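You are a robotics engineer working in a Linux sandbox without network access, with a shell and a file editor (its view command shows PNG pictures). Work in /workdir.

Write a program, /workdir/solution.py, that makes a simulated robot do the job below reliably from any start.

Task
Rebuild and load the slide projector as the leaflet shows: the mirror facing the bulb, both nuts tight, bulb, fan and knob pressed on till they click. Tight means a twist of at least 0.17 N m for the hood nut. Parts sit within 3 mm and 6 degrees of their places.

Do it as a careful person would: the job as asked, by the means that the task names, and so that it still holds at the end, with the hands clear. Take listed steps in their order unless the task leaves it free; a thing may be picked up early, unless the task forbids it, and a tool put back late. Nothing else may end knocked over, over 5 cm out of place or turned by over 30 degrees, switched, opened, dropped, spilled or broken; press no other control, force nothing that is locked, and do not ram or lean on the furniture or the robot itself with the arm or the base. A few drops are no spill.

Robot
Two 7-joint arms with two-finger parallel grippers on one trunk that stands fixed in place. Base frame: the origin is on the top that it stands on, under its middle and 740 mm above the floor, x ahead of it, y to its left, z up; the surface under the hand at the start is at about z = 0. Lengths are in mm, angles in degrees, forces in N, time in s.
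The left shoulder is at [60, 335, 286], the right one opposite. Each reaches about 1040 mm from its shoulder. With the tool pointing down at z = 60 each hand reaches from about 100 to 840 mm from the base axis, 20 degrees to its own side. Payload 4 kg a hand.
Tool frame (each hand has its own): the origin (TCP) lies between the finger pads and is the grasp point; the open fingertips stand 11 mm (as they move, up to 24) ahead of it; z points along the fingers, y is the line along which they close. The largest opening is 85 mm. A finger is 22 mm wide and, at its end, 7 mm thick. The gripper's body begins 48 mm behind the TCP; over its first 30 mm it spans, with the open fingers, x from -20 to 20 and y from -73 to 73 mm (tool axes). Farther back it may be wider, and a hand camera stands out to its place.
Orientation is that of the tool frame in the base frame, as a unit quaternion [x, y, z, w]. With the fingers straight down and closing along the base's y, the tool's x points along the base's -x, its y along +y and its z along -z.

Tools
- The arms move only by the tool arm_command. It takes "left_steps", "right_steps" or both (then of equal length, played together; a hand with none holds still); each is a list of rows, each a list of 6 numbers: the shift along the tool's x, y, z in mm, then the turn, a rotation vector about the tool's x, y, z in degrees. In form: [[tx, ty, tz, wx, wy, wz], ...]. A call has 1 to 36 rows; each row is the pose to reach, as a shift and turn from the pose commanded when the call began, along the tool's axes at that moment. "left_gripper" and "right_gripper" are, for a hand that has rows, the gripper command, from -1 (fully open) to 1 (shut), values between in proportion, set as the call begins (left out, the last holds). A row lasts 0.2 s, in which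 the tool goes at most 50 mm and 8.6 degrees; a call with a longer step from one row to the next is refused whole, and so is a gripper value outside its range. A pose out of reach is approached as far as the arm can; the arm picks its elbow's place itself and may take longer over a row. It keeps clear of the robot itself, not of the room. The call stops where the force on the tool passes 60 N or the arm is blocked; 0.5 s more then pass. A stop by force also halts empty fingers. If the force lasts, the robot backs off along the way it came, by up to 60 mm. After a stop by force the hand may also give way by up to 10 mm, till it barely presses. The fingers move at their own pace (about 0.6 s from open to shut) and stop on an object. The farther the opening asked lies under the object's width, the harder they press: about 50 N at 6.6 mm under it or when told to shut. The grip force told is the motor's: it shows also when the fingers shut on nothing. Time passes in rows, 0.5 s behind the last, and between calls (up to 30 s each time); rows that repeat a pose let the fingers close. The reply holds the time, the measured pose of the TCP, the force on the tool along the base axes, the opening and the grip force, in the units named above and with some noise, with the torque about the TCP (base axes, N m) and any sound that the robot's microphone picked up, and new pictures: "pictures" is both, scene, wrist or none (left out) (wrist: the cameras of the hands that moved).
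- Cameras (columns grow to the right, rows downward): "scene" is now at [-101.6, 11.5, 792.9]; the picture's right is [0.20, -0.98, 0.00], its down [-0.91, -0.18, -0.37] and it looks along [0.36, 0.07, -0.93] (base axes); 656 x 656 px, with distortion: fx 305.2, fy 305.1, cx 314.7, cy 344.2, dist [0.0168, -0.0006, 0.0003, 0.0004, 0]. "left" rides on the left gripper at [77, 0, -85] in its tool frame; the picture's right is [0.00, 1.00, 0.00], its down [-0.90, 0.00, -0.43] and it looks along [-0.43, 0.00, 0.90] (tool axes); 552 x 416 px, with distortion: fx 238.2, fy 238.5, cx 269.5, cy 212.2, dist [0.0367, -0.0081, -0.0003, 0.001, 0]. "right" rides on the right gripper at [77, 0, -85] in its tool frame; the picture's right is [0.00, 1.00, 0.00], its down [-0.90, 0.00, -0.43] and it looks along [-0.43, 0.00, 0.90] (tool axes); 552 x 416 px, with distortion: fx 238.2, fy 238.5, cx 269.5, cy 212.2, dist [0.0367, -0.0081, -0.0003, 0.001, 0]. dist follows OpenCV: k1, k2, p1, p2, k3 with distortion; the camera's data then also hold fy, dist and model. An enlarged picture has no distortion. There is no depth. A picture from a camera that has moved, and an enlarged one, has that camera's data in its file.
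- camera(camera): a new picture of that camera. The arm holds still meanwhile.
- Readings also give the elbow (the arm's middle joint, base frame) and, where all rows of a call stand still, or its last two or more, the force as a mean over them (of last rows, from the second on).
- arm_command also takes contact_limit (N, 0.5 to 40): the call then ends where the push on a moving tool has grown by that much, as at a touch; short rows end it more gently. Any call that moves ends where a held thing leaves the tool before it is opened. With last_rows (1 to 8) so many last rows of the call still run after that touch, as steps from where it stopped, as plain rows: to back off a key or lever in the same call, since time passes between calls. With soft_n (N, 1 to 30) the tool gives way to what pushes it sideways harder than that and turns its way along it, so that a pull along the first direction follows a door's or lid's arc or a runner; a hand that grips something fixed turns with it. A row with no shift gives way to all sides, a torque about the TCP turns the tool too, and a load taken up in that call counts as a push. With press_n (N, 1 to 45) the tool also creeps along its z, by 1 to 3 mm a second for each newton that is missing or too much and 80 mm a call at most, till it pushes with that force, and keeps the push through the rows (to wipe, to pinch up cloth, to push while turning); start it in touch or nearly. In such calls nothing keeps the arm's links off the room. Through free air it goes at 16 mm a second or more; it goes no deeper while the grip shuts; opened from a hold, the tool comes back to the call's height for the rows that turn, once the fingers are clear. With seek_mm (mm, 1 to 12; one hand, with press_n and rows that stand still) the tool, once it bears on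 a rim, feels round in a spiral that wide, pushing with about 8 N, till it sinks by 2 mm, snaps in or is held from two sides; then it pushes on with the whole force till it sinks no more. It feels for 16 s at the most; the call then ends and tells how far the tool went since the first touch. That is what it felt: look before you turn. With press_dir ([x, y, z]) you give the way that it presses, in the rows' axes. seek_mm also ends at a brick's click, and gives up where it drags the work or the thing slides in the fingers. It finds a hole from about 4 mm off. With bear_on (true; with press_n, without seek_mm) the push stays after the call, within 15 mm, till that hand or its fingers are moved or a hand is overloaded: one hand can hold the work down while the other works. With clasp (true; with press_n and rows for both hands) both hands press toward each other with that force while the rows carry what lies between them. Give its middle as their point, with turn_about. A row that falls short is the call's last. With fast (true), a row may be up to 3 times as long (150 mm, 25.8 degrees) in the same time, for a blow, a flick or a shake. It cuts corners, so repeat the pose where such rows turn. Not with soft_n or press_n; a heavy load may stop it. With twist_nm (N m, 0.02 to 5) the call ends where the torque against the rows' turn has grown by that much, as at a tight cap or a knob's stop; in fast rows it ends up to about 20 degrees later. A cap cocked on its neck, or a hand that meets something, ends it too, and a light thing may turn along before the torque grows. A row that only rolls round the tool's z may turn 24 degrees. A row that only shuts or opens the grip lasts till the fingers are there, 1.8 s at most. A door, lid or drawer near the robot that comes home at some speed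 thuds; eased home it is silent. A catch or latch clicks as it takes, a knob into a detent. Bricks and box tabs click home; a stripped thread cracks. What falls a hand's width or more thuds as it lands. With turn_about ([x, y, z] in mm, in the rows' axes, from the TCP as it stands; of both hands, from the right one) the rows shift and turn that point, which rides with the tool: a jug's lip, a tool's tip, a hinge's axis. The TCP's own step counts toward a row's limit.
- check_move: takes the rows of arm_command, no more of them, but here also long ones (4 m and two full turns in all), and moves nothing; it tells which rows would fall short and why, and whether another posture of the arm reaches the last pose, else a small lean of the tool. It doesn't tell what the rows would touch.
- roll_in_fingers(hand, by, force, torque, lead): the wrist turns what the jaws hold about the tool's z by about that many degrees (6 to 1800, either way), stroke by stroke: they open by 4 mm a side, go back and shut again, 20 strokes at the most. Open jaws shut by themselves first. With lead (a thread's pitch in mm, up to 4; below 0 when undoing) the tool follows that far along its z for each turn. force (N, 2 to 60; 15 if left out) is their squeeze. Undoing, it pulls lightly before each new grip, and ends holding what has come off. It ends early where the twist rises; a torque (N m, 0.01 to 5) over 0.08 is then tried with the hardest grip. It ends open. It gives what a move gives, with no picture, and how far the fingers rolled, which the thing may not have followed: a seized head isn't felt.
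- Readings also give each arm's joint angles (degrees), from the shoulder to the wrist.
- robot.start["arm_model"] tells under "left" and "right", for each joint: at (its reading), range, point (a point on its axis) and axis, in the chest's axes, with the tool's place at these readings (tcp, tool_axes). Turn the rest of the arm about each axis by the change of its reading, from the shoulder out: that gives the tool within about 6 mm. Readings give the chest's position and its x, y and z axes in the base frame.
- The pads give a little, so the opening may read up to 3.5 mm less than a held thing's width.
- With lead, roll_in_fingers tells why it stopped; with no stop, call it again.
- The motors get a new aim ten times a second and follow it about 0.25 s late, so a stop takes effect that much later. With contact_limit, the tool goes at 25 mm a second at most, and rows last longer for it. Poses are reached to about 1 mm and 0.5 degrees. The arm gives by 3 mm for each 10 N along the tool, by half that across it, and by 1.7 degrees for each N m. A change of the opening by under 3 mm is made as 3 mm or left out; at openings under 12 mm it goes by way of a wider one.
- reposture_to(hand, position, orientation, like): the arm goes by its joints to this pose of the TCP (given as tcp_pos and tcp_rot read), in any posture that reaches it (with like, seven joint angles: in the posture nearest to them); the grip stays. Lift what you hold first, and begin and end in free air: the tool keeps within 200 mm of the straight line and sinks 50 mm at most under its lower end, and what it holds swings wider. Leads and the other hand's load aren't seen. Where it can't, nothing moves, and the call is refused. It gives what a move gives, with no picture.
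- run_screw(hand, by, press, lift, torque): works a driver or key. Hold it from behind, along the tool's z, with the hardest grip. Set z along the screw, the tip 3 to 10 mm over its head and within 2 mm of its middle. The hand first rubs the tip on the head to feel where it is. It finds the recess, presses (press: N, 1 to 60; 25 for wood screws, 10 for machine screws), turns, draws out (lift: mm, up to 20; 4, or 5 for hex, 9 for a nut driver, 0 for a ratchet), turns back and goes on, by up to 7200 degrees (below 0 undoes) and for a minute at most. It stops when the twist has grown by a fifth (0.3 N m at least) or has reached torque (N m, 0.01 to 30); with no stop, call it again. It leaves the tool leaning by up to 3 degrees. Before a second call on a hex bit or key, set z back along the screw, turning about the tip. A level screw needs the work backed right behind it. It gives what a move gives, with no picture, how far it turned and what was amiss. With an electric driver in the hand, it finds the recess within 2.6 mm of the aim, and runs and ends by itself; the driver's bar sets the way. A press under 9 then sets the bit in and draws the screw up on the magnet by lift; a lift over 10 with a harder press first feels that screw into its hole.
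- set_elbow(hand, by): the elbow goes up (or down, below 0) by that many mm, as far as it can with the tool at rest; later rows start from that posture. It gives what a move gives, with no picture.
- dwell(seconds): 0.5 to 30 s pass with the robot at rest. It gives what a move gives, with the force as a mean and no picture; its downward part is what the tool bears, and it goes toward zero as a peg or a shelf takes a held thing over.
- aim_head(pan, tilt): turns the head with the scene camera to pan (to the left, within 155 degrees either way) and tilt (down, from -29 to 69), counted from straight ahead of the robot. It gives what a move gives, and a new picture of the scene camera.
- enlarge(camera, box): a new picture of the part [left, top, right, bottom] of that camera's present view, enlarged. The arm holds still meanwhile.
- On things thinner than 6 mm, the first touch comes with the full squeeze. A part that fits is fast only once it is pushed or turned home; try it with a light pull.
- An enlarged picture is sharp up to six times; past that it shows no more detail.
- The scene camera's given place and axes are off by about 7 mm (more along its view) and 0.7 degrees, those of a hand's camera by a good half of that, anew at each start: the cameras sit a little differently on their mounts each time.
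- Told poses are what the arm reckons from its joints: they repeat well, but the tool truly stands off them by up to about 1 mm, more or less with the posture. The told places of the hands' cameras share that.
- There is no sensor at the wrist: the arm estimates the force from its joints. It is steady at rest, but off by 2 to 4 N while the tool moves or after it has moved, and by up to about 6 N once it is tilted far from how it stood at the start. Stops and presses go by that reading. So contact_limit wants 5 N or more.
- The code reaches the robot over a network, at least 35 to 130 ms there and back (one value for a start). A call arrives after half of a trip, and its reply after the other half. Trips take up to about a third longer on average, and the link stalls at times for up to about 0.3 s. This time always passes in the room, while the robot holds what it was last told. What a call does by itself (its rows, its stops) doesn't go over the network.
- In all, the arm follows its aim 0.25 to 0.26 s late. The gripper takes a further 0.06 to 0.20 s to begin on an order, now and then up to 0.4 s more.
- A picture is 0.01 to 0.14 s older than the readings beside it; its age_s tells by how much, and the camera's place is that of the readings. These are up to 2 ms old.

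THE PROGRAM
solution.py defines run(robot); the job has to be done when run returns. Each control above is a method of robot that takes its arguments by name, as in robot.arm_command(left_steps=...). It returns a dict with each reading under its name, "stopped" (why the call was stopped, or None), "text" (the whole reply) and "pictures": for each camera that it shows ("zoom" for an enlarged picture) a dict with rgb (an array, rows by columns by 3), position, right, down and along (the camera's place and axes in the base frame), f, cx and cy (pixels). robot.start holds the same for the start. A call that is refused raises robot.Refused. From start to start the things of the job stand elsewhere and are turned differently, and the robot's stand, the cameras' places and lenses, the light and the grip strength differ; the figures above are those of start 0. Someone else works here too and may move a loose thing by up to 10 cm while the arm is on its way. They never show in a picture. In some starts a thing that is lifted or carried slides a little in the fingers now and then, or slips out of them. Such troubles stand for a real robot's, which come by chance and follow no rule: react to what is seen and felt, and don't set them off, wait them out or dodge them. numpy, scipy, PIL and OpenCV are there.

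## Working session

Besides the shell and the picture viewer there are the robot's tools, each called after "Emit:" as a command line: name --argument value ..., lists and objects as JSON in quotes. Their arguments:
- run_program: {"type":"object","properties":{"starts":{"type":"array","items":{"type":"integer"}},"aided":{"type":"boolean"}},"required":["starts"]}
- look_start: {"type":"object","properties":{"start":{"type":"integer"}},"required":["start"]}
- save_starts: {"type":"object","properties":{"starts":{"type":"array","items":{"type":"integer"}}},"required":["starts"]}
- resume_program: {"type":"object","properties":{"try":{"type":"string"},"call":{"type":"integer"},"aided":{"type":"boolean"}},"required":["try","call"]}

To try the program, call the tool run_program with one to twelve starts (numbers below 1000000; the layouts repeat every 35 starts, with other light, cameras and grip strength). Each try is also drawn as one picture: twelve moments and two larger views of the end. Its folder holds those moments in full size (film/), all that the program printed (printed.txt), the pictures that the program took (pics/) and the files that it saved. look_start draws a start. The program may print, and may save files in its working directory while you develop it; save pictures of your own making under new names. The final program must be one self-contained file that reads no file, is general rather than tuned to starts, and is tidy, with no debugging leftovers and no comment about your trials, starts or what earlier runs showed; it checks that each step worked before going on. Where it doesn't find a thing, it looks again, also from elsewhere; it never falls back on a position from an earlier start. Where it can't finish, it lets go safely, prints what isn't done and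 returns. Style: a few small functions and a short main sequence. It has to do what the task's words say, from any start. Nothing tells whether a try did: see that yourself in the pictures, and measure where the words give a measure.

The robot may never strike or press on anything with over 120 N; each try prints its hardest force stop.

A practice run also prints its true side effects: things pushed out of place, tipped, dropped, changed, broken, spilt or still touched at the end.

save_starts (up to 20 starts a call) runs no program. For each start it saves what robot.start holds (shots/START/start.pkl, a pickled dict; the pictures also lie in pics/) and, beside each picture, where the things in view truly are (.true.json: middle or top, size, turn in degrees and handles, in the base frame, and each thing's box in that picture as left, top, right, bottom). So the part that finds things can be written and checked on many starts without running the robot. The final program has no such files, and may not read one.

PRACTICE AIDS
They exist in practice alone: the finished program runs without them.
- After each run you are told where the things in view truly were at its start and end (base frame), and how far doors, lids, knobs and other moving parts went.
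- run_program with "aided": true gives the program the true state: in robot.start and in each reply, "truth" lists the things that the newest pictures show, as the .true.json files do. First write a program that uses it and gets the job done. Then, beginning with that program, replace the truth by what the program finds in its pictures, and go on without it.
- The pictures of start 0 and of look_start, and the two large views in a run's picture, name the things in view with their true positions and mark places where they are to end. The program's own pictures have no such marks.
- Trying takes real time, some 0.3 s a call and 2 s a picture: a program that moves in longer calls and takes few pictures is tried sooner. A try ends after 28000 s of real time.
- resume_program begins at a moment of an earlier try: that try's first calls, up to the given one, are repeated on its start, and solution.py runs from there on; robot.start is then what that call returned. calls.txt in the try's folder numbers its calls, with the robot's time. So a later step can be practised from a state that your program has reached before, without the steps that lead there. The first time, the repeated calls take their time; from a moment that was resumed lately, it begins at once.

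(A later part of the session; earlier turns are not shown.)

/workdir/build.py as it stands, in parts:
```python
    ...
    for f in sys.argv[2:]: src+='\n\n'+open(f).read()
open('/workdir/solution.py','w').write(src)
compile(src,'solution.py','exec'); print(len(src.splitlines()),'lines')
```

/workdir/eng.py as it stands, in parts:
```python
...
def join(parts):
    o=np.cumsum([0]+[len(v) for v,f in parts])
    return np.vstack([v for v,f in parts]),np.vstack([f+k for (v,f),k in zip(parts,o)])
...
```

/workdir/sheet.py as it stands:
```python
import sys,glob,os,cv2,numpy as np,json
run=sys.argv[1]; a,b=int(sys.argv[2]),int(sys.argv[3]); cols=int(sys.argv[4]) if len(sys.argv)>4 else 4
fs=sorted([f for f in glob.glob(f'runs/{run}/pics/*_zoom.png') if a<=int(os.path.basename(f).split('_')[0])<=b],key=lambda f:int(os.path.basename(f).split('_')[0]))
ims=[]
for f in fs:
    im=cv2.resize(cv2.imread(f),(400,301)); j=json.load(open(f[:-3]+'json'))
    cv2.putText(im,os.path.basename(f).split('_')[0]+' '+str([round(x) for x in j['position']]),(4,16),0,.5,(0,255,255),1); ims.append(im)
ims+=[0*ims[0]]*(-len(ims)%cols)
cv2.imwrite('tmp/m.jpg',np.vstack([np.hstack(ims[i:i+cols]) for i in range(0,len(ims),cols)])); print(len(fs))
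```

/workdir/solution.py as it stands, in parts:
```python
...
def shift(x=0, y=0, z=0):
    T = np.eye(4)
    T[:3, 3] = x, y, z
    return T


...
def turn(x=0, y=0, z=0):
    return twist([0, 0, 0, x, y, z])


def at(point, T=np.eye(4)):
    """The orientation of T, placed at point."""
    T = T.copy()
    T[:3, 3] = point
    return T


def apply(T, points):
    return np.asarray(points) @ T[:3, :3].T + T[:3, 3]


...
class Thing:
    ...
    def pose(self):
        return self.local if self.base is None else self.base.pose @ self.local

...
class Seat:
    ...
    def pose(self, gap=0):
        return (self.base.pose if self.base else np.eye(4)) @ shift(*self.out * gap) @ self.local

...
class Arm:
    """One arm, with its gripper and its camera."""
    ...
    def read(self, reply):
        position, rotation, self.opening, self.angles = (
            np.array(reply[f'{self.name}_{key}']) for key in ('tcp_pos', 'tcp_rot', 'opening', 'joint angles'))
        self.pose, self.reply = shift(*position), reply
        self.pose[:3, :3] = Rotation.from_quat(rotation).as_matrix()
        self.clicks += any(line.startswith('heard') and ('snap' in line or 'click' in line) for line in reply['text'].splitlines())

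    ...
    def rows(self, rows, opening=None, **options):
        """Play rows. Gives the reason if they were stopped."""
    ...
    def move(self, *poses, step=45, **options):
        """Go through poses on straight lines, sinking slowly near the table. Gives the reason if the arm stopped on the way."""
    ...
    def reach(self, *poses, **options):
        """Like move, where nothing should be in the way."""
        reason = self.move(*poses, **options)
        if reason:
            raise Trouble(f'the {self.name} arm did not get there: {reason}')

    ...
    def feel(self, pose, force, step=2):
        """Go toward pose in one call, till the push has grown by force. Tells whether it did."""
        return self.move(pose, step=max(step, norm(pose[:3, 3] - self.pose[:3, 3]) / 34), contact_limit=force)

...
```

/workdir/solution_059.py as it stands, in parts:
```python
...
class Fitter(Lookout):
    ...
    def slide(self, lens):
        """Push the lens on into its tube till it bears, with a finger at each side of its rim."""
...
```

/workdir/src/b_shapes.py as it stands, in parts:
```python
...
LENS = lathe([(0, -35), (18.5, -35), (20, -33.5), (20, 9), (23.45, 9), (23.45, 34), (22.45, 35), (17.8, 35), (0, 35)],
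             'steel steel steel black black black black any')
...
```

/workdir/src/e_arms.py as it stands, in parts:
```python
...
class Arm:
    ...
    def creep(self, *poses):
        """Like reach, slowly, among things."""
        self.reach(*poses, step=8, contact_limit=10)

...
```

```bash
cd /workdir
cat > cl.py <<'EOF'
import sys
L=[l.split() for l in open(f'runs/{sys.argv[1]}/calls.txt')]
a,b=int(sys.argv[2]),int(sys.argv[3]); t0=0; out=[]
for n,t,_,name in L:
    t=float(t)
    if a<=int(n)<=b: out.append(f"{n}{ {'arm_command':'a','enlarge':'E','reposture_to':'R','roll_in_fingers':'ROLL','set_elbow':'el'}[name]}:{t-t0:.1f}")
    t0=t
print(' '.join(out))
EOF
for k in 365 352; do n=$(grep roll_in runs/059_start$k/calls.txt | tail -1 | cut -d' ' -f1); echo $k; python3 cl.py 059_start$k $n $((n+62)); done; grep -n "def confirm" -A22 src/d_things.py | cut -d- -f2- | cut -c1-170; grep -n -E "^LENS|^TUBE|SLEEVE" -A3 src/b_shapes.py src/d_things.py | cut -c1-220; grep -h "^slide" runs/04[5-9]*/log.txt runs/050*/log.txt | head -30; grep -h "<slide<" runs/054*/log.txt | grep "'contact_limit': 9" | sed -E 's/ q\[[^]]*\] e\[[^]]*\]//' | cut -c1-175
```

```text
365
299ROLL:37.7 300a:1.5 301a:4.3 302a:2.4 303a:2.5 304R:5.8 305a:3.6 306a:4.6 307E:0.0 308a:1.9 309a:3.6 310a:1.8 311a:1.5 312a:3.0 313a:3.5 314el:1.5 315a:2.9 316E:0.1 317a:3.0 318E:0.1 319a:2.1 320a:2.8 321a:1.4 322a:1.9 323a:3.0 324a:2.6 325a:3.4 326a:2.6 327a:1.6 328a:6.7 329a:5.8 330E:0.1 331a:2.3 332a:2.8 333a:1.7 334a:1.6 335a:2.7 336a:6.4 337a:5.0 338E:0.0 339a:3.4 340E:0.1 341a:1.7 342a:4.2 343a:1.3 344a:2.0 345a:1.9 346a:2.5 347a:3.6 348a:2.2 349a:6.4 350a:7.6 351E:0.1 352a:3.6 353a:1.0 354a:1.7 355a:1.5 356a:2.8 357a:2.9 358a:2.4 359E:0.0 360a:4.6 361E:0.1
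352
310ROLL:38.5 311a:1.6 312a:4.1 313a:2.4 314a:2.3 315R:5.9 316a:4.1 317a:5.0 318E:0.1 319a:3.2 320a:1.0 321a:2.0 322a:1.6 323a:3.0 324a:2.8 325el:1.4 326a:2.4 327E:0.2 328a:3.1 329E:0.1 330a:2.3 331a:2.9 332a:1.4 333a:2.0 334a:2.8 335a:2.6 336a:3.5 337a:2.6 338a:1.6 339a:7.0 340a:4.1 341a:4.8 342E:0.2 343a:2.9 344a:1.8 345a:1.8 346a:1.6 347a:3.0 348a:7.2 349E:0.1 350a:3.7 351E:0.1 352a:2.1 353a:4.2 354a:1.4 355a:2.0 356a:2.0 357a:2.6 358a:3.6 359a:2.2 360a:15.2 361a:7.9 362E:0.1 363a:2.5 364a:3.0 365a:2.0 366a:1.6 367a:2.9 368a:3.3 369E:0.2 370a:2.7 371E:0.1 372a:2.1
296:    def confirm(self, part, pictures):
        """Whether the pictures show a part in its seat, the right way round."""
        self.expect(pictures, [part])
        seat = self.seats[part]
        merit, pose = judge(self.figure(part), part.pose, pictures, [1.5, 1.5, 1.5, .5, .5, .5], (3, 2, 1.5, 1, 1))
        log('confirm', part.name, merit, seat.gap(pose))  #dev
        if merit > .5 and part is self.mirror:
            self.settle(part, part.pose, pictures, TRUST / 2)
        return merit > .5 and seat.gap(pose) < 2 and seat.holds(part)

    def sort_plates(self, rack, pictures):
        """Tell by their colours which plate stands in which slot of a rack."""
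        plates, slots, height = self.racks[rack]
        places = rack.pose @ np.array([shift(x, 0, height) for x in slots])
        self.expect(pictures, plates)
        rims = [patch(plate.shape.corners[:, 0].max() - .5, 20, plate.shape.paints[len(plate.shape.paints) // 2])
                .moved(shift(z=plate.shape.corners[:, 2].max())) for plate in plates]
        rating = [likeness(rim, places, pictures, 40) for rim in rims]
        for plate, slot in zip(plates, linear_sum_assignment(rating, maximize=True)[1]):
            plate.put(places[slot], rack)

    def take_stock(self, pictures, things):
        """Find these things on the table, the clearest first."""
src/b_shapes.py:139:LENS = lathe([(0, -35), (18.5, -35), (20, -33.5), (20, 9), (23.45, 9), (23.45, 34), (22.45, 35), (17.8, 35), (0, 35)],
src/b_shapes.py-140-             'steel steel steel black black black black any')
src/b_shapes.py-141-HOOD_HOLES = union(disc(3.8, 'black').moved(shift(*hole, 62.05)) for hole in ((-81.5, 34), (68.5, -37)))
src/b_shapes.py-142-HOOD = union([
--
src/d_things.py:142:LENS_GRIPS = grips(46.9, 10, (12, 34), both_ways(35, 50, 65, 78, 90, 102, 115, 130, 145))
src/d_things.py-143-MAGAZINE_GRIPS = [*grips(57.1, 11, (17.5, 40)),
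src/d_things.py-144-                  *grips(57.1, 14, (2, 24), both_ways(45, 55, 125, 135, 168), cost=4),
src/d_things.py-145-                  *grips(26, 14, (0, 30), both_ways(12, 45, 55), rolls=(90, -90), cost=4, centre=(0, 0, 13))]
slide 15.72 -0.55 left 0.00 -0.00 
slide 15.56 -1.78 right -0.00 0.00 
slide 15.99 0.24 right 0.00 -0.00 
slide 16.74 1.37 right 0.00 0.00 
slide 16.69 3.43 left -0.00 0.00 
slide 3.43 3.53 right -0.00 0.00 
slide 16.01 0.30 right -0.00 0.00 
slide 15.98 -0.48 right 0.00 -0.00 
slide 15.54 -0.13 left 0.21 -0.00 
slide 0.00 -1.13 right -0.00 -0.00 
slide 16.27 -1.51 right 0.42 -0.00 
slide -0.00 -1.89 left 0.21 -0.00 
slide 16.09 -0.39 left 0.21 -0.00 
slide -0.00 -0.95 right 0.21 -0.00 
slide 15.71 0.73 right 0.00 0.00 
slide -0.00 -0.06 left 0.00 0.00 
slide 16.27 0.55 left -0.00 -0.00 
slide 0.00 -0.95 right -0.00 0.00 
slide 16.47 -1.11 right 0.42 0.00 
slide -0.00 -0.73 left 0.21 0.00 
slide 15.29 -0.48 right 0.21 0.00 
slide 15.61 -1.42 right 0.21 0.00 
slide -0.96 -0.97 right -0.00 0.00 
slide 16.47 0.82 right 0.00 0.00 
slide 15.69 0.46 right 0.21 0.00 
slide 16.22 1.59 left -0.00 -0.00 
#368 t=1309.2 arm_command right 21 [-39.4  -0.3   0.2  -0.2   0.1  -0.1] {'contact_limit': 9} -> [325.9, -359.9, 82.1] F[0.8, -0.3, 1.3] o29.4 ["stopped in row 14 (right hand)
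#431 t=1432.8 arm_command left 21 [ 35.1  -0.1 -16.2   0.3  -0.    0.2] {'contact_limit': 9} -> [94.2, 78.5, 85.8] F[-2.2, -0.6, 0.8] o30.0 ["stopped in row 16 (left hand): th
#350 t=1253.9 arm_command right 21 [-39.7  -0.1   0.5  -0.1  -0.1   0.1] {'contact_limit': 9} -> [326.8, -359.8, 82.9] F[-0.2, 0.4, -1.1] o29.7 ["stopped in row 14 (right hand
#397 t=1358.7 arm_command right 22 [ 36.3  -0.5 -17.6   0.4   0.4  -0. ] {'contact_limit': 9} -> [94.5, 77.3, 86.0] F[-3.0, 0.0, 0.6] o30.0 ["stopped in row 17 (right hand): t
#567 t=1835.7 arm_command left 16 [ 26.2   0.8 -12.2   0.1   0.    0.2] {'contact_limit': 9} -> [93.6, 77.7, 85.3] F[1.9, 1.1, 2.8] o29.6 ["stopped in row 10 (left hand): the 
#352 t=1251.7 arm_command right 21 [-38.9  -0.7  -8.2  -0.3  -0.3  -0. ] {'contact_limit': 9} -> [113.3, 114.5, 84.8] F[-1.4, 1.3, -0.6] o29.7 ["stopped in row 16 (right hand)
#365 t=1260.2 arm_command right 21 [-39.3  -0.2  -0.3   0.1  -0.1  -0.2] {'contact_limit': 9} -> [208.2, 248.7, 83.1] F[0.6, 2.9, -0.2] o29.7 ["stopped in row 14 (right hand):grep: runs/050*/log.txt: No such file or directory
```

```bash
cd /workdir && cat > exp_lens.py <<'EOF'


def run(robot):
    np.set_printoptions(suppress=True, precision=1)
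    arms = [Arm(robot, 'left', 1), Arm(robot, 'right', -1)]
    arm = min(arms, key=lambda a: a.pose[2, 3])
    S = {}
    def see(tag):
        r = robot.camera(camera=arm.name)
        T = {t['name']: t for t in r['truth']}
        for n in ('projector body', 'projection lens'):
            if n in T: S[n] = T[n]
        b, l = S['projector body'], S['projection lens']
        key = [k for k in b if 'turn' in k or 'yaw' in k][0]
        B = at(b['centre'], turn(z=b[key])); S['B'] = B
        print(tag, 'lens', apply(inv(B), l['centre']), 'tilt', l.get('tilt'), 'yaw', round(l[key] - b[key], 1), 'body', np.array(b['centre']), b[key], 'tcp', apply(inv(B), arm.pose[:3, 3]),
              'F', np.array(arm.reply[arm.name + '_force']) @ B[:3, :3], 'open', arm.opening, str(arm.reply.get('stopped'))[:50])
    see('start')
    way, tool = S['B'][:3, 0], arm.pose
    print(arm.name, 'z', arm.pose[:3, 2] @ S['B'][:3, :3], S['projection lens'])
    EXPERIMENT
EOF
cat > mkexp.py <<'EOF'
import sys,textwrap
body=textwrap.indent(sys.stdin.read().strip(),'    ').lstrip()
open('solution.py','w').write(open('solution_059.py').read()+open('exp_lens.py').read().replace('EXPERIMENT',body))
compile(open('solution.py').read(),'s','exec')
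EOF
python3 mkexp.py <<'EOF'
arm.feel(shift(*way * -40) @ tool, 9); see('feel')
arm.rows([np.zeros(6)] * 5); see('wait')
arm.reach(shift(*way * 5) @ arm.pose, step=8); see('back')
arm.reach(shift(z=45) @ arm.pose, step=8); see('up')
arm.rows([np.zeros(6)] * 10); see('wait')
arm.reach(shift(z=-45) @ arm.pose, step=8); see('down')
for i in range(12):
    arm.move(shift(*way * -1.5) @ arm.pose, step=1); see(f'step{i}')
    if np.array(arm.reply[arm.name + '_force']) @ way > 16: break
arm.reach(shift(*way * 10) @ arm.pose, step=8); see('back')
EOF
```

```text
(no output)
```

Emit:
resume_program --try "059_start365" --call 346 --aided true

```text
start 365: the program crashed; ended at 1230 s after 34 calls; force stops 0; side effects: sp lens is still touched; picture: runs/060_start365/film.png
truly, at the start (base frame, mm): projector body middle [267.0, 29.0, 58.0], turned -4.0 degrees; red-framed mirror middle [168.0, 237.0, 29.0], turned -108.0 degrees; condenser lens middle [190.0, 306.0, 29.0], turned -108.0 degrees; green heat filter middle [179.0, 272.0, 29.0], turned -108.0 degrees; condenser lens middle [157.0, 203.0, 29.0], turned -108.0 degrees; lamp hood middle [555.0, 420.0, 40.0], turned -140.0 degrees; projection lens middle [557.0, -232.0, 23.0], turned 29.0 degrees; slide magazine middle [343.0, -150.0, 13.0], turned 85.0 degrees; white photo slide middle [253.0, -252.0, 31.0], turned -83.0 degrees; blue photo slide middle [241.0, -157.0, 31.0], turned -83.0 degrees; yellow photo slide middle [261.0, -316.0, 31.0], turned -83.0 degrees; green photo slide middle [245.0, -189.0, 31.0], turned -83.0 degrees; red photo slide middle [257.0, -284.0, 31.0], turned -83.0 degrees; orange photo slide middle [249.0, -221.0, 31.0], turned -83.0 degrees; projector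 bulb middle [329.0, 218.0, 9.0], turned -127.0 degrees; orange fan middle [260.0, 435.0, 16.0], turned 147.0 degrees
truly, at the end (base frame, mm): projector body middle [266.0, 29.0, 58.0], turned -4.0 degrees; condenser lens middle [297.0, 66.0, 63.0], turned 177.0 degrees; lamp hood middle [218.0, 71.0, 80.0], turned -4.0 degrees; projection lens middle [370.0, 62.0, 64.0], turned -4.0 degrees; slide magazine middle [343.0, -150.0, 13.0], turned 85.0 degrees; white photo slide middle [253.0, -252.0, 31.0], turned -83.0 degrees; blue photo slide middle [241.0, -157.0, 31.0], turned -83.0 degrees; yellow photo slide middle [261.0, -316.0, 31.0], turned -83.0 degrees; green photo slide middle [245.0, -189.0, 31.0], turned -83.0 degrees; red photo slide middle [257.0, -284.0, 31.0], turned -83.0 degrees; orange photo slide middle [249.0, -221.0, 31.0], turned -83.0 degrees; projector bulb middle [221.0, 72.0, 63.0], turned 68.0 degrees; focus knob middle [363.0, -32.0, 53.0], turned 70.0 degrees; hood nut middle [283.0, 31.0, 109.0], turned 36.0 degrees; hood nut middle [137.0, 111.0, 109.0], turned 119.0 degrees; leaflet middle [598.0, 53.0, 133.0], turned -93.0 degrees
9.  58.] -4.0 tcp [147.4  41.   24.3] F [ 1.6 -0.9 -0.9] open 30.4 None
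back lens [101.4  40.2   6. ] tilt 23 yaw 1.0 body [266.  29.  58.] -4.0 tcp [152.3  40.9  24.5] F [ 0.2 -1.2 -1.2] open 30.4 None
up lens [101.4  40.2   6. ] tilt 23 yaw 1.0 body [266.  29.  58.] -4.0 tcp [152.1  41.1  69.5] F [ 1.5  0.9 -0.3] open 30.4 None
wait lens [101.4  40.2   6. ] tilt 23 yaw 1.0 body [266.  29.  58.] -4.0 tcp [152.1  41.   69.2] F [ 1.5  0.9 -0.3] open 30.4 None
down lens [101.4  40.2   6. ] tilt 23 yaw 1.0 body [266.  29.  58.] -4.0 tcp [152.5  41.2  23.8] F [ 1.9 -0.4  1.3] open 30.4 None
step0 lens [101.4  40.2   6. ] tilt 23 yaw 1.0 body [266.  29.  58.] -4.0 tcp [150.2  41.2  23.9] F [ 0.6 -0.6  0.8] open 30.4 None
step1 lens [101.4  40.2   6. ] tilt 23 yaw 1.0 body [266.  29.  58.] -4.0 tcp [149.5  40.9  24.3] F [ 1.1 -0.7  0.7] open 30.4 None
step2 lens [101.4  40.2   6. ] tilt 22 yaw 0.0 body [266.  29.  58.] -4.0 tcp [147.4  40.7  23.9] F [ 0.7 -0.4  0.3] open 30.4 None
step3 lens [101.4  40.2   6. ] tilt 22 yaw 0.0 body [266.  29.  58.] -4.0 tcp [147.3  40.7  24.1] F [ 3.1  0.1 -0.1] open 30.4 None
step4 lens [101.4  40.2   6. ] tilt 22 yaw 0.0 body [266.  29.  58.] -4.0 tcp [147.3  40.8  24.1] F [ 4.6 -0.5 -0.1] open 30.4 None
step5 lens [101.4  40.2   6. ] tilt 22 yaw 0.0 body [266.  29.  58.] -4.0 tcp [147.2  40.7  24.1] F [ 7.9  0.8 -1.3] open 30.4 None
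step6 lens [101.4  40.2   6. ] tilt 22 yaw 0.0 body [266.  29.  58.] -4.0 tcp [147.1  40.7  24.2] F [ 9.3  1.4 -1.8] open 30.4 None
step7 lens [101.4  40.2   6. ] tilt 22 yaw 0.0 body [266.  29.  58.] -4.0 tcp [147.1  40.6  24.2] F [12.5  2.7 -3. ] open 30.4 None
step8 lens [101.4  40.2   6. ] tilt 22 yaw 0.0 body [266.  29.  58.] -4.0 tcp [147.1  40.6  24.2] F [14.   1.6 -3. ] open 30.4 None
step9 lens [101.4  40.2   6. ] tilt 22 yaw 0.0 body [266.  29.  58.] -4.0 tcp [147.   40.6  24.3] F [17.   2.5 -4. ] open 30.4 None
Traceback (most recent call last):
  File "solution.py", line 1626, in run
    arm.reach(shift(*way * 10) @ arm.pose, step=8); see('back')
    ~~~~~~~~~^^^^^^^^^^^^^^^^^^^^^^^^^^^^^^^^^^^^^
  File "solution.py", line 1005, in reach
    raise Trouble(f'the {self.name} arm did not get there: {reason}')
<run_path>.Trouble: the right arm did not get there: it fell short
```

```bash
cd /workdir && cp solution_059.py solution.py
```

```text
(no output)
```

```bash
cd /workdir && head -8 runs/060_start365/printed.txt | cut -c1-420
```

```text
start lens [116.5  40.2   6. ] tilt 15 yaw 1.0 body [266.  29.  58.] -4.0 tcp [168.3  41.   24.4] F [0.8 0.6 0.4] open 30.4 None
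right z [-0. -0. -1.] {'name': 'projection lens', 'centre': [385.0, 61.0, 64.0], 'size': [70.0, 47.0, 47.0], 'yaw': -3.0, 'tilt': 15, 'foot_top_z': [34.0, 94.0]}
feel lens [101.4  40.2   6. ] tilt 22 yaw 0.0 body [266.  29.  58.] -4.0 tcp [147.2  40.4  24.4] F [ 1.8  0.8 -1.5] open 30.4 stopped in row 16 (right hand): the force on the t
wait lens [101.4  40.2   6. ] tilt 22 yaw 1.0 body [266.  29.  58.] -4.0 tcp [147.4  41.   24.3] F [ 1.6 -0.9 -0.9] open 30.4 None
back lens [101.4  40.2   6. ] tilt 23 yaw 1.0 body [266.  29.  58.] -4.0 tcp [152.3  40.9  24.5] F [ 0.2 -1.2 -1.2] open 30.4 None
up lens [101.4  40.2   6. ] tilt 23 yaw 1.0 body [266.  29.  58.] -4.0 tcp [152.1  41.1  69.5] F [ 1.5  0.9 -0.3] open 30.4 None
wait lens [101.4  40.2   6. ] tilt 23 yaw 1.0 body [266.  29.  58.] -4.0 tcp [152.1  41.   69.2] F [ 1.5  0.9 -0.3] open 30.4 None
down lens [101.4  40.2   6. ] tilt 23 yaw 1.0 body [266.  29.  58.] -4.0 tcp [152.5  41.2  23.8] F [ 1.9 -0.4  1.3] open 30.4 None
```

```bash
cd /workdir && python3 mkexp.py <<'EOF'
arm.feel(shift(*way * -40) @ tool, 9); print(arm.reply['stopped'][:30], apply(inv(S['B']), arm.pose[:3, 3]))
arm.reach(*(shift(*way * 5 + [0, 0, rise]) @ arm.pose for rise in (0, 45)), step=8); see('retreat')
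for i in range(6):
    robot.dwell(seconds=30); see(f'dwell{i}')
EOF
```

```text
(no output)
```

Emit:
resume_program --try "059_start365" --call 346 --aided true

```text
start 365: the program ran to its end; ended at 1394 s after 16 calls; force stops 0; side effects: none; picture: runs/061_start365/film.png
truly, at the start (base frame, mm): projector body middle [267.0, 29.0, 58.0], turned -4.0 degrees; red-framed mirror middle [168.0, 237.0, 29.0], turned -108.0 degrees; condenser lens middle [190.0, 306.0, 29.0], turned -108.0 degrees; green heat filter middle [179.0, 272.0, 29.0], turned -108.0 degrees; condenser lens middle [157.0, 203.0, 29.0], turned -108.0 degrees; lamp hood middle [555.0, 420.0, 40.0], turned -140.0 degrees; projection lens middle [557.0, -232.0, 23.0], turned 29.0 degrees; slide magazine middle [343.0, -150.0, 13.0], turned 85.0 degrees; white photo slide middle [253.0, -252.0, 31.0], turned -83.0 degrees; blue photo slide middle [241.0, -157.0, 31.0], turned -83.0 degrees; yellow photo slide middle [261.0, -316.0, 31.0], turned -83.0 degrees; green photo slide middle [245.0, -189.0, 31.0], turned -83.0 degrees; red photo slide middle [257.0, -284.0, 31.0], turned -83.0 degrees; orange photo slide middle [249.0, -221.0, 31.0], turned -83.0 degrees; projector bulb middle [329.0, 218.0, 9.0], turned -127.0 degrees; orange fan middle [260.0, 435.0, 16.0], turned 147.0 degrees
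truly, at the end (base frame, mm): projector body middle [266.0, 28.0, 58.0], turned -4.0 degrees; condenser lens middle [297.0, 65.0, 63.0], turned 176.0 degrees; green heat filter middle [273.0, 68.0, 63.0], turned -3.0 degrees; lamp hood middle [218.0, 71.0, 80.0], turned -4.0 degrees; projection lens middle [373.0, 61.0, 64.0], turned -4.0 degrees; slide magazine middle [343.0, -150.0, 13.0], turned 85.0 degrees; white photo slide middle [253.0, -252.0, 31.0], turned -83.0 degrees; blue photo slide middle [241.0, -157.0, 31.0], turned -83.0 degrees; yellow photo slide middle [261.0, -316.0, 31.0], turned -83.0 degrees; green photo slide middle [245.0, -189.0, 31.0], turned -83.0 degrees; red photo slide middle [257.0, -284.0, 31.0], turned -83.0 degrees; orange photo slide middle [249.0, -221.0, 31.0], turned -83.0 degrees; focus knob middle [362.0, -34.0, 53.0], turned 70.0 degrees; hood nut middle [282.0, 30.0, 109.0], turned 36.0 degrees; hood nut middle [137.0, 111.0, 109.0], turned 119.0 degrees; leaflet middle [598.0, 53.0, 133.0], turned -93.0 degrees
start lens [116.5  40.2   6. ] tilt 15 yaw 1.0 body [266.  29.  58.] -4.0 tcp [168.3  41.   24.4] F [0.8 0.6 0.4] open 30.4 None
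right z [-0. -0. -1.] {'name': 'projection lens', 'centre': [385.0, 61.0, 64.0], 'size': [70.0, 47.0, 47.0], 'yaw': -3.0, 'tilt': 15, 'foot_top_z': [34.0, 94.0]}
stopped in row 16 (right hand) [147.2  40.5  24.3]
retreat lens [104.4  40.4   6. ] tilt 22 yaw 0.0 body [266.  28.  58.] -4.0 tcp [152.6  42.3  69.5] F [-0.3 -0.6 -0.1] open 30.4 None
dwell0 lens [104.4  40.4   6. ] tilt 22 yaw 0.0 body [266.  28.  58.] -4.0 tcp [152.6  42.3  69.5] F [-0.3 -0.6 -0.1] open 30.4 None
dwell1 lens [104.4  40.4   6. ] tilt 22 yaw 0.0 body [266.  28.  58.] -4.0 tcp [152.6  42.3  69.5] F [-0.3 -0.6 -0.1] open 30.4 None
dwell2 lens [104.4  40.4   6. ] tilt 22 yaw 0.0 body [266.  28.  58.] -4.0 tcp [152.6  42.3  69.5] F [-0.3 -0.6 -0.1] open 30.4 None
dwell3 lens [104.4  40.4   6. ] tilt 22 yaw 0.0 body [266.  28.  58.] -4.0 tcp [152.6  42.3  69.5] F [-0.3 -0.6 -0.1] open 30.4 None
dwell4 lens [104.4  40.4   6. ] tilt 22 yaw 0.0 body [266.  28.  58.] -4.0 tcp [152.6  42.3  69.5] F [-0.3 -0.6 -0.1] open 30.4 None
dwell5 lens [104.4  40.4   6. ] tilt 22 yaw 0.0 body [266.  28.  58.] -4.0 tcp [152.6  42.3  69.5] F [-0.3 -0.6 -0.1] open 30.4 None
```

```bash
cd /workdir && cp solution_059.py solution.py; python3 sheet.py 059_start365 362 560 7
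```

```text
39
```

View /workdir/tmp/m.jpg

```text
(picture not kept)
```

```bash
cd /workdir && python3 mkexp.py <<'EOF'
for i, back in enumerate((0, 15, 15, 15, 18)):
    start = shift(*way * -back) @ tool
    if i: arm.creep(shift(z=45) @ start, start)
    arm.feel(shift(*way * -(40 - back)) @ start, 9, 1); print(arm.reply['stopped'][:30], apply(inv(S['B']), arm.pose[:3, 3]))
    arm.reach(start, step=4)
    arm.reach(shift(z=45) @ start, step=8); see('retreat')
EOF
```

```text
(no output)
```

Emit:
resume_program --try "059_start365" --call 346 --aided true

```text
start 365: the program ran to its end; ended at 1250 s after 25 calls; force stops 0; side effects: none; picture: runs/062_start365/film.png
truly, at the start (base frame, mm): projector body middle [267.0, 29.0, 58.0], turned -4.0 degrees; red-framed mirror middle [168.0, 237.0, 29.0], turned -108.0 degrees; condenser lens middle [190.0, 306.0, 29.0], turned -108.0 degrees; green heat filter middle [179.0, 272.0, 29.0], turned -108.0 degrees; condenser lens middle [157.0, 203.0, 29.0], turned -108.0 degrees; lamp hood middle [555.0, 420.0, 40.0], turned -140.0 degrees; projection lens middle [557.0, -232.0, 23.0], turned 29.0 degrees; slide magazine middle [343.0, -150.0, 13.0], turned 85.0 degrees; white photo slide middle [253.0, -252.0, 31.0], turned -83.0 degrees; blue photo slide middle [241.0, -157.0, 31.0], turned -83.0 degrees; yellow photo slide middle [261.0, -316.0, 31.0], turned -83.0 degrees; green photo slide middle [245.0, -189.0, 31.0], turned -83.0 degrees; red photo slide middle [257.0, -284.0, 31.0], turned -83.0 degrees; orange photo slide middle [249.0, -221.0, 31.0], turned -83.0 degrees; projector bulb middle [329.0, 218.0, 9.0], turned -127.0 degrees; orange fan middle [260.0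, 435.0, 16.0], turned 147.0 degrees
truly, at the end (base frame, mm): projector body middle [267.0, 27.0, 58.0], turned -4.0 degrees; condenser lens middle [298.0, 65.0, 63.0], turned 176.0 degrees; green heat filter middle [274.0, 66.0, 63.0], turned -4.0 degrees; lamp hood middle [219.0, 70.0, 80.0], turned -4.0 degrees; projection lens middle [371.0, 59.0, 64.0], turned -4.0 degrees; slide magazine middle [343.0, -150.0, 13.0], turned 85.0 degrees; white photo slide middle [253.0, -252.0, 31.0], turned -83.0 degrees; blue photo slide middle [241.0, -157.0, 31.0], turned -83.0 degrees; yellow photo slide middle [261.0, -316.0, 31.0], turned -83.0 degrees; green photo slide middle [245.0, -189.0, 31.0], turned -83.0 degrees; red photo slide middle [257.0, -284.0, 31.0], turned -83.0 degrees; orange photo slide middle [249.0, -221.0, 31.0], turned -83.0 degrees; focus knob middle [362.0, -36.0, 53.0], turned 69.0 degrees; hood nut middle [283.0, 28.0, 109.0], turned 35.0 degrees; hood nut middle [139.0, 111.0, 109.0], turned 118.0 degrees; leaflet middle [598.0, 53.0, 133.0], turned -93.0 degrees
start lens [116.5  40.2   6. ] tilt 15 yaw 1.0 body [266.  29.  58.] -4.0 tcp [168.3  41.   24.4] F [0.8 0.6 0.4] open 30.4 None
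right z [-0. -0. -1.] {'name': 'projection lens', 'centre': [385.0, 61.0, 64.0], 'size': [70.0, 47.0, 47.0], 'yaw': -3.0, 'tilt': 15, 'foot_top_z': [34.0, 94.0]}
stopped in row 25 (right hand) [147.3  40.5  24.3]
retreat lens [101.4  40.2   6. ] tilt 22 yaw 0.0 body [267.  27.  58.] -4.0 tcp [167.1  43.   69.4] F [-0.1 -1.4 -0.2] open 30.4 None
stopped in row 14 (right hand) [147.4  42.9  24.7]
retreat lens [102.5  39.2   6. ] tilt 16 yaw 0.0 body [267.  27.  58.] -4.0 tcp [152.1  42.8  69.5] F [-0.8  0.7 -0.9] open 30.4 None
stopped in row 13 (right hand) [148.   42.6  24.8]
retreat lens [101.5  39.2   6. ] tilt 15 yaw 0.0 body [267.  27.  58.] -4.0 tcp [151.8  43.4  69.4] F [-0.7 -0.   1.1] open 30.4 None
stopped in row 13 (right hand) [147.5  42.7  24.9]
retreat lens [101.5  39.2   6. ] tilt 15 yaw 0.0 body [267.  27.  58.] -4.0 tcp [152.8  43.2  70. ] F [ 2.1  0.6 -1.6] open 30.4 None
stopped in row 10 (right hand) [147.9  42.3  24. ]
retreat lens [101.5  39.2   6. ] tilt 14 yaw 0.0 body [267.  27.  58.] -4.0 tcp [149.2  43.4  70.2] F [-0.5  1.5  0.5] open 30.4 None
```

```bash
cd /workdir && cp solution_059.py solution.py; sed -n '/^class Table/,$p' src/d_things.py | sed -n '40,175p' | grep -v '#dev$'; grep -n "^def judge" -A14 src/c_vision.py | cut -d- -f2-; grep -n "^def align" -A32 src/c_vision.py | cut -d- -f2-
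```

```text
            self.knob: Seat(body, shift(*KNOB_SHAFT, 44), 11, finish='click'),
            self.lens: Seat(body, shift(100.2, AXIS, 65) @ ALONG_X, 44, out=(1, 0, 0), short=16, force=8, finish='slide'),
            self.magazine: Seat(body, shift(*FRAME, 40), 8, short=5, force=8),
            **{slide: Seat(self.magazine, shift(x, 0, 29), 22) for slide, x in zip(self.slides, SLIDE_SLOTS)}}

    def known(self, but=()):
        return [thing for thing in (self.trunk, *self.loose, *self.optics, *self.slides)
                if thing.local is not None and not any(thing.rides(other) for other in but)]

    def expect(self, pictures, but):
        """Let the pictures expect the mat and all known things but some."""
        shapes = [self.mat] + [thing.shape.moved(thing.pose) for thing in self.known(but)]
        for picture in pictures:
            picture.expect(shapes)

    def relief(self, but):
        return Relief(union(thing.shape.moved(thing.pose) for thing in self.known(but)))

    def measure_mat(self, pictures):
        ground = grid((-200, -900), (900, 900), 10)
        blue = vote(ground, pictures, lambda picture: picture.fit(['mat'])) > .35
        xs, ys = ground[blue.sum(1) > 25, 0, 0], ground[0, blue.sum(0) > 15, 1]
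        self.low, self.high = np.array([xs[0], ys[0]]), np.array([xs[-1], ys[-1]]) + 10
        self.mat = union(patch(25, 25, 'mat').moved(shift(*corner + [25, 25, -1]))
                         for corner in grid(self.low - 10, self.high - 20, 50).reshape(-1, 3))

    def stops(self, part, relief):
        """Where a part can be set down on its way: in the free slots of its rack and on the roomiest spots of the mat."""
        spots = grid(np.maximum(self.low + 80, (150, -500)), np.minimum(self.high - 80, (560, 501)), 20).reshape(-1, 3)
        room = relief.room(spots)
        roomy = room > norm(part.shape.corners - part.shape.corners.mean(0), axis=1).max() + 12
        rating = room.clip(0, 90) - abs(spots[:, 1]) / 10 - norm(spots - part.middle, axis=1) / 20
        spots = distinct(np.array([shift(*spot) for spot in spots])[roomy], rating[roomy], np.zeros(3), 100, 7)
        return [slot for slot in part.slots if slot.base.local is not None and relief.clearance(slot.pose()[None, :3, 3], 8) > 0] + [
            Seat(None, spot @ turn(z=yaw) @ rest, 8, force=8) for spot in spots for rest in part.rests for yaw in self.yaws(part, rest, 30)]

    def yaws(self, thing, rest, step):
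        """The different ways that a thing can be turned on the table."""
        if thing is self.leaflet:
            return np.arange(-30, 31, step)
        return np.arange(0, 360 / sum(rest[2, :3] @ spin[:3, :3] @ rest[2, :3] > .9999 for spin in thing.spins), step)

    def figure(self, thing):
        """The shape that a thing shows together with what rides on it."""
        if thing in self.racks and thing.local is None:
            plates, slots, height = self.racks[thing]
            return union([thing.shape] + [plates[0].shape.painted('any').moved(shift(x, 0, height)) for x in slots])
        return union([thing.shape] + [other.shape.moved(inv(thing.pose) @ other.pose)
                                      for other in self.known() if other is not thing and other.rides(thing)])

    def matches(self, thing, pictures, rest, spots, tumbled=False):
        """The merits and poses of the best matches for a thing that lies by rest, or tumbled, near one of these spots."""
        shape = self.figure(thing)
        middle, size, step = shape.corners.mean(0), thing.size, thing.step
        angle, spots = np.degrees(step / size.max()), spots + [0, 0, apply(rest, middle)[2]]
        votes = vote(spots, pictures, lambda picture: picture.surprise(set(shape.paints) - {'any'}, size.min()))
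        spots = spots[np.argsort(-votes)[:700 if tumbled else 2500]]
        ways = [turn(z=yaw) @ at(0, rest) for yaw in self.yaws(thing, rest, 2 * angle)] + TUMBLES * tumbled
        seeds = np.repeat(np.float32([ways @ shift(*-middle)]), len(spots), 0)
        seeds[..., :3, 3] += spots[:, None]
        free = np.array([1, 1, tumbled, tumbled, tumbled, 1])
        poses = list(search(shape, seeds.reshape(-1, 4, 4), pictures, free * np.repeat([step / 2, angle], 3)))
        flips = [] if thing is self.leaflet else [inv(rest) @ turn(z=180) @ rest] + [turn(x=180)] * tumbled
        poses += [at(apply(poses[0], middle), poses[0] @ flip) @ shift(*-middle) for flip in flips]
        spread = np.maximum(free * np.repeat([step, 6], 3), [0, 0, .3, .05, .05, 0])
        matches = [judge(shape, pose, pictures, spread, np.geomspace(1.3 * step, 1.5, 6)) for pose in poses]
        for _ in range(12 * tumbled):
            pose = jitter(best(matches)[1][None], middle, [2, 2, 4, 10, 10, 10])[0]
            matches.append(judge(shape, pose, pictures, spread, np.geomspace(step, 1.5, 5)))
        return matches

    def find(self, thing, pictures, fallen=False):
        """The merit and the pose of the best match for a thing that rests on the table or, if fallen, may lie anyhow."""
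        self.expect(pictures, [thing])
        relief, spots = self.relief([thing]), grid(self.low, self.high, thing.step).reshape(-1, 3)
        seats = [seat for seat in ([self.seats[thing], *thing.slots] if fallen else []) if seat.base.local is not None]
        matches = [judge(self.figure(thing), pose, pictures, [2, 2, *[2 if fallen else .05] * 3, 2], (3, 2, 1.5, 1.5))
                   for pose in [seat.pose(gap) for seat in seats for gap in {0, seat.short}] + [thing.pose] * (thing.local is not None)]
        if not fallen:
            return best(matches + self.matches(thing, pictures, thing.rests[0], spots[relief.under(spots, 3) == 0]))
        tops = spots + np.outer(relief.under(spots, 0), [0, 0, 1])
        matches += [match for rest in thing.rests for match in self.matches(thing, pictures, rest, tops)]
        spots = np.vstack([spots[relief.under(spots, 15) + thing.size.max() > z] + [0, 0, z] for z in np.arange(0, 130, thing.step)])
        matches += [(merit - .05, pose) for merit, pose in self.matches(thing, pictures, thing.rests[0], spots, True)]
        return best((merit - relief.unrest(apply(pose, thing.shape.scatter(400)[0])) / 30, pose) for merit, pose in matches)

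    def settle(self, thing, pose, pictures, trust):
        """Note a thing as found at pose: which way round it is, and whether it stands in its seat or in a slot.

        Its marks tell the way round, against some trust that it has not turned far.
        """
        twins, rating = pose @ thing.twins, np.zeros(len(thing.twins))
        if thing.marks:
            rating += likeness(thing.marks, twins, pictures, 200) + [level(thing.marks, twin, pictures)[0] for twin in twins]
        if thing.local is not None:
            rating += [trust * np.interp(norm(untwist(inv(thing.pose) @ twin)[3:]), [0, 30, 90], [1, .95, 0]) for twin in twins]
        pose = twins[rating.argmax()]
        if thing.spins is ROUND:
            pose = pose @ turn(z=np.degrees(np.arctan2(pose[2, 1], pose[2, 0])))
        thing.put(pose)
        seats = [self.seats[thing], *thing.slots] if thing in self.seats else []
        for seat, spin in itertools.product([seat for seat in seats if seat.base.local is not None], thing.spins):
            gap = seat.gap(pose)
            if -5 < gap < seat.entered and norm(untwist(inv(seat.pose(gap) @ spin) @ pose) / [5, 5, 5, 7, 7, 20]) < 1:
                thing.put(seat.pose(gap), seat.base)

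    def confirm(self, part, pictures):
        """Whether the pictures show a part in its seat, the right way round."""
        self.expect(pictures, [part])
        seat = self.seats[part]
        merit, pose = judge(self.figure(part), part.pose, pictures, [1.5, 1.5, 1.5, .5, .5, .5], (3, 2, 1.5, 1, 1))
        if merit > .5 and part is self.mirror:
            self.settle(part, part.pose, pictures, TRUST / 2)
        return merit > .5 and seat.gap(pose) < 2 and seat.holds(part)

    def sort_plates(self, rack, pictures):
        """Tell by their colours which plate stands in which slot of a rack."""
        plates, slots, height = self.racks[rack]
        places = rack.pose @ np.array([shift(x, 0, height) for x in slots])
        self.expect(pictures, plates)
        rims = [patch(plate.shape.corners[:, 0].max() - .5, 20, plate.shape.paints[len(plate.shape.paints) // 2])
                .moved(shift(z=plate.shape.corners[:, 2].max())) for plate in plates]
        rating = [likeness(rim, places, pictures, 40) for rim in rims]
        for plate, slot in zip(plates, linear_sum_assignment(rating, maximize=True)[1]):
            plate.put(places[slot], rack)

    def take_stock(self, pictures, things):
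        """Find these things on the table, the clearest first."""
        matches = {}
        for thing in things:
            matches[thing] = self.find(thing, pictures)
            if np.ptp(thing.shape.corners, axis=0).max() > 100:
                self.accept(thing, *matches.pop(thing), pictures, .6)
        while matches:
149:def align(shape, pictures, place, spread, reaches):
    """Fit the edges of shape to the pictures.

    place(x, picture) is the shape's pose in the camera's frame, for parameters x that lie within about
    spread of zero. reaches are the distances in mm to look for edges, round by round. Gives x and
    the share of the outline that was found.
    """
    x, prior = np.zeros(len(spread)), np.diag(1. / np.square(spread))
    for reach in reaches:
        rows = []
        for picture in pictures:
            points, across = outline(picture, shape, place(x, picture))
            if len(points):
                seen = apply(place(x, picture), points)
                pixels = picture.pixels(seen)
                span = np.clip(reach * picture.f / np.median(seen[:, 2]), 2, 30)
                slopes = [((picture.pixels(apply(place(x + step, picture), points)) - pixels) * across).sum(1) * 1e3
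                          for step in np.eye(len(x)) * 1e-3]
                rows.append(np.c_[(*slopes, *nearest_edges(picture, pixels, across, span), [span] * len(points))])
        if not rows:
            return x, 0
        rows = np.vstack(rows)
        J, (offset, clear, span), step = rows[:, :-3], rows[:, -3:].T, 0 * x
        for k in range(8):
            weight = clear / (1 + ((offset - J @ step) / (span * (.25 + .5 ** (k + 1)))) ** 2) ** 2 / 4
            step = np.linalg.solve(J.T @ (J * weight[:, None]) + prior, J.T @ (weight * offset) - prior @ x)
        x = x + step
    return x, (clear * (abs(offset - J @ step) < span / 2)).sum() / (len(clear) + 8)


def likeness(shape, poses, pictures, count, exact=False):
    """For each pose, how much better the shape there explains the pictures' colours than what was expected."""
    points, normals, paints = shape.scatter(count)
```

```bash
cd /workdir && sed -i "s/'open', arm.opening, /'knob', T.get('focus knob', {}).get('centre'), 'elbow', arm.reply[arm.name + '_elbow'], 'q', arm.angles.round(), /" exp_lens.py && python3 mkexp.py <<'EOF'
arm.feel(shift(*way * -40) @ tool, 9, 1); print(arm.reply['text'][-420:]); see('feel')
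arm.reach(shift(*way * 4) @ arm.pose, step=4); see('4 back')
arm.reach(tool, step=4); see('back')
arm.reach(shift(z=45) @ tool, step=8); see('up')
robot.camera(camera='scene')
EOF
```

```text
(no output)
```

Emit:
resume_program --try "059_start365" --call 346 --aided true

```text
start 365: the program ran to its end; ended at 1215 s after 10 calls; force stops 0; side effects: none; picture: runs/063_start365/film.png
truly, at the start (base frame, mm): projector body middle [267.0, 29.0, 58.0], turned -4.0 degrees; red-framed mirror middle [168.0, 237.0, 29.0], turned -108.0 degrees; condenser lens middle [190.0, 306.0, 29.0], turned -108.0 degrees; green heat filter middle [179.0, 272.0, 29.0], turned -108.0 degrees; condenser lens middle [157.0, 203.0, 29.0], turned -108.0 degrees; lamp hood middle [555.0, 420.0, 40.0], turned -140.0 degrees; projection lens middle [557.0, -232.0, 23.0], turned 29.0 degrees; slide magazine middle [343.0, -150.0, 13.0], turned 85.0 degrees; white photo slide middle [253.0, -252.0, 31.0], turned -83.0 degrees; blue photo slide middle [241.0, -157.0, 31.0], turned -83.0 degrees; yellow photo slide middle [261.0, -316.0, 31.0], turned -83.0 degrees; green photo slide middle [245.0, -189.0, 31.0], turned -83.0 degrees; red photo slide middle [257.0, -284.0, 31.0], turned -83.0 degrees; orange photo slide middle [249.0, -221.0, 31.0], turned -83.0 degrees; projector bulb middle [329.0, 218.0, 9.0], turned -127.0 degrees; orange fan middle [260.0, 435.0, 16.0], turned 147.0 degrees
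truly, at the end (base frame, mm): projector body middle [266.0, 29.0, 58.0], turned -4.0 degrees; condenser lens middle [297.0, 66.0, 63.0], turned 177.0 degrees; green heat filter middle [273.0, 68.0, 63.0], turned -3.0 degrees; lamp hood middle [218.0, 71.0, 80.0], turned -4.0 degrees; projection lens middle [370.0, 62.0, 64.0], turned -4.0 degrees; slide magazine middle [343.0, -150.0, 13.0], turned 85.0 degrees; white photo slide middle [253.0, -252.0, 31.0], turned -83.0 degrees; blue photo slide middle [241.0, -157.0, 31.0], turned -83.0 degrees; yellow photo slide middle [261.0, -316.0, 31.0], turned -83.0 degrees; green photo slide middle [245.0, -189.0, 31.0], turned -83.0 degrees; red photo slide middle [257.0, -284.0, 31.0], turned -83.0 degrees; orange photo slide middle [249.0, -221.0, 31.0], turned -83.0 degrees; focus knob middle [363.0, -32.0, 53.0], turned 70.0 degrees; hood nut middle [283.0, 31.0, 109.0], turned 36.0 degrees; hood nut middle [137.0, 111.0, 109.0], turned 119.0 degrees; leaflet middle [598.0, 53.0, 133.0], turned -93.0 degrees
start lens [116.5  40.2   6. ] tilt 15 yaw 1.0 body [266.  29.  58.] -4.0 tcp [168.3  41.   24.4] F [0.8 0.6 0.4] knob [363.0, -32.0, 53.0] elbow [284.2, -136.0, 585.0] q [ 42.  45.  -6.  83.   6.  52. -53.] None
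right z [-0. -0. -1.] {'name': 'projection lens', 'centre': [385.0, 61.0, 64.0], 'size': [70.0, 47.0, 47.0], 'yaw': -3.0, 'tilt': 15, 'foot_top_z': [34.0, 94.0]}
 -5.8, 87.3, 5.6, 49.7, -55.4]
right_elbow: [269.9, -133.9, 594.0]
right joints allow a turn about the tool's z of: [170.0, -270.0]
chest position: [0.1, 0.1, 286.0]
chest axes: [[1.0, 0.0, 0.0], [0.0, 1.0, 0.0], [0.0, 0.0, 1.0]]
head pan, tilt: [4.3, 62.4]
stopped in row 25 (right hand): the force on the tool changed by as much as was asked; the commanded pose now lies on the row's line, as far along as the tool got
feel lens [101.4  40.2   6. ] tilt 22 yaw 0.0 body [266.  29.  58.] -4.0 tcp [147.3  40.5  24.3] F [ 1.9 -0.7 -0.9] knob [363.0, -32.0, 53.0] elbow [269.9, -133.9, 594.0] q [ 44.  43.  -6.  87.   6.  50. -55.] stopped in row 25 (right hand): the force on the t
4 back lens [101.4  40.2   6. ] tilt 22 yaw 0.0 body [266.  29.  58.] -4.0 tcp [150.8  41.   24.4] F [ 1.2 -1.1  0.4] knob [363.0, -32.0, 53.0] elbow [272.9, -135.0, 592.1] q [ 44.  44.  -6.  86.   6.  50. -54.] None
back lens [101.4  40.2   6. ] tilt 22 yaw 0.0 body [266.  29.  58.] -4.0 tcp [168.8  40.7  24.5] F [-0.   0.1 -0.6] knob [363.0, -32.0, 53.0] elbow [282.0, -136.2, 585.9] q [ 42.  45.  -6.  84.   5.  52. -53.] None
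up lens [101.4  40.2   6. ] tilt 22 yaw 0.0 body [266.  29.  58.] -4.0 tcp [168.1  41.5  69.3] F [-0.7  0.1 -0.1] knob [363.0, -32.0, 53.0] elbow [268.9, -147.0, 602.0] q [ 42.  41.  -6.  81.   5.  59. -53.] None
```

```bash
cd /workdir && cp solution_059.py solution.py; ls runs/063_start365/pics; python3 - <<'EOF'
import cv2,glob,numpy as np
fs=sorted(glob.glob('runs/063_start365/pics/*right.png'))[-5:]
ims=[cv2.imread(f) for f in fs]; ims+=[0*ims[0]]*(6-len(ims))
cv2.imwrite('tmp/m.jpg',np.vstack([np.hstack(ims[:3]),np.hstack(ims[3:])]))
EOF
```

```text
397_right.json
397_right.png
399_right.json
399_right.png
401_right.json
401_right.png
403_right.json
403_right.png
405_right.json
405_right.png
406_scene.json
406_scene.png
```

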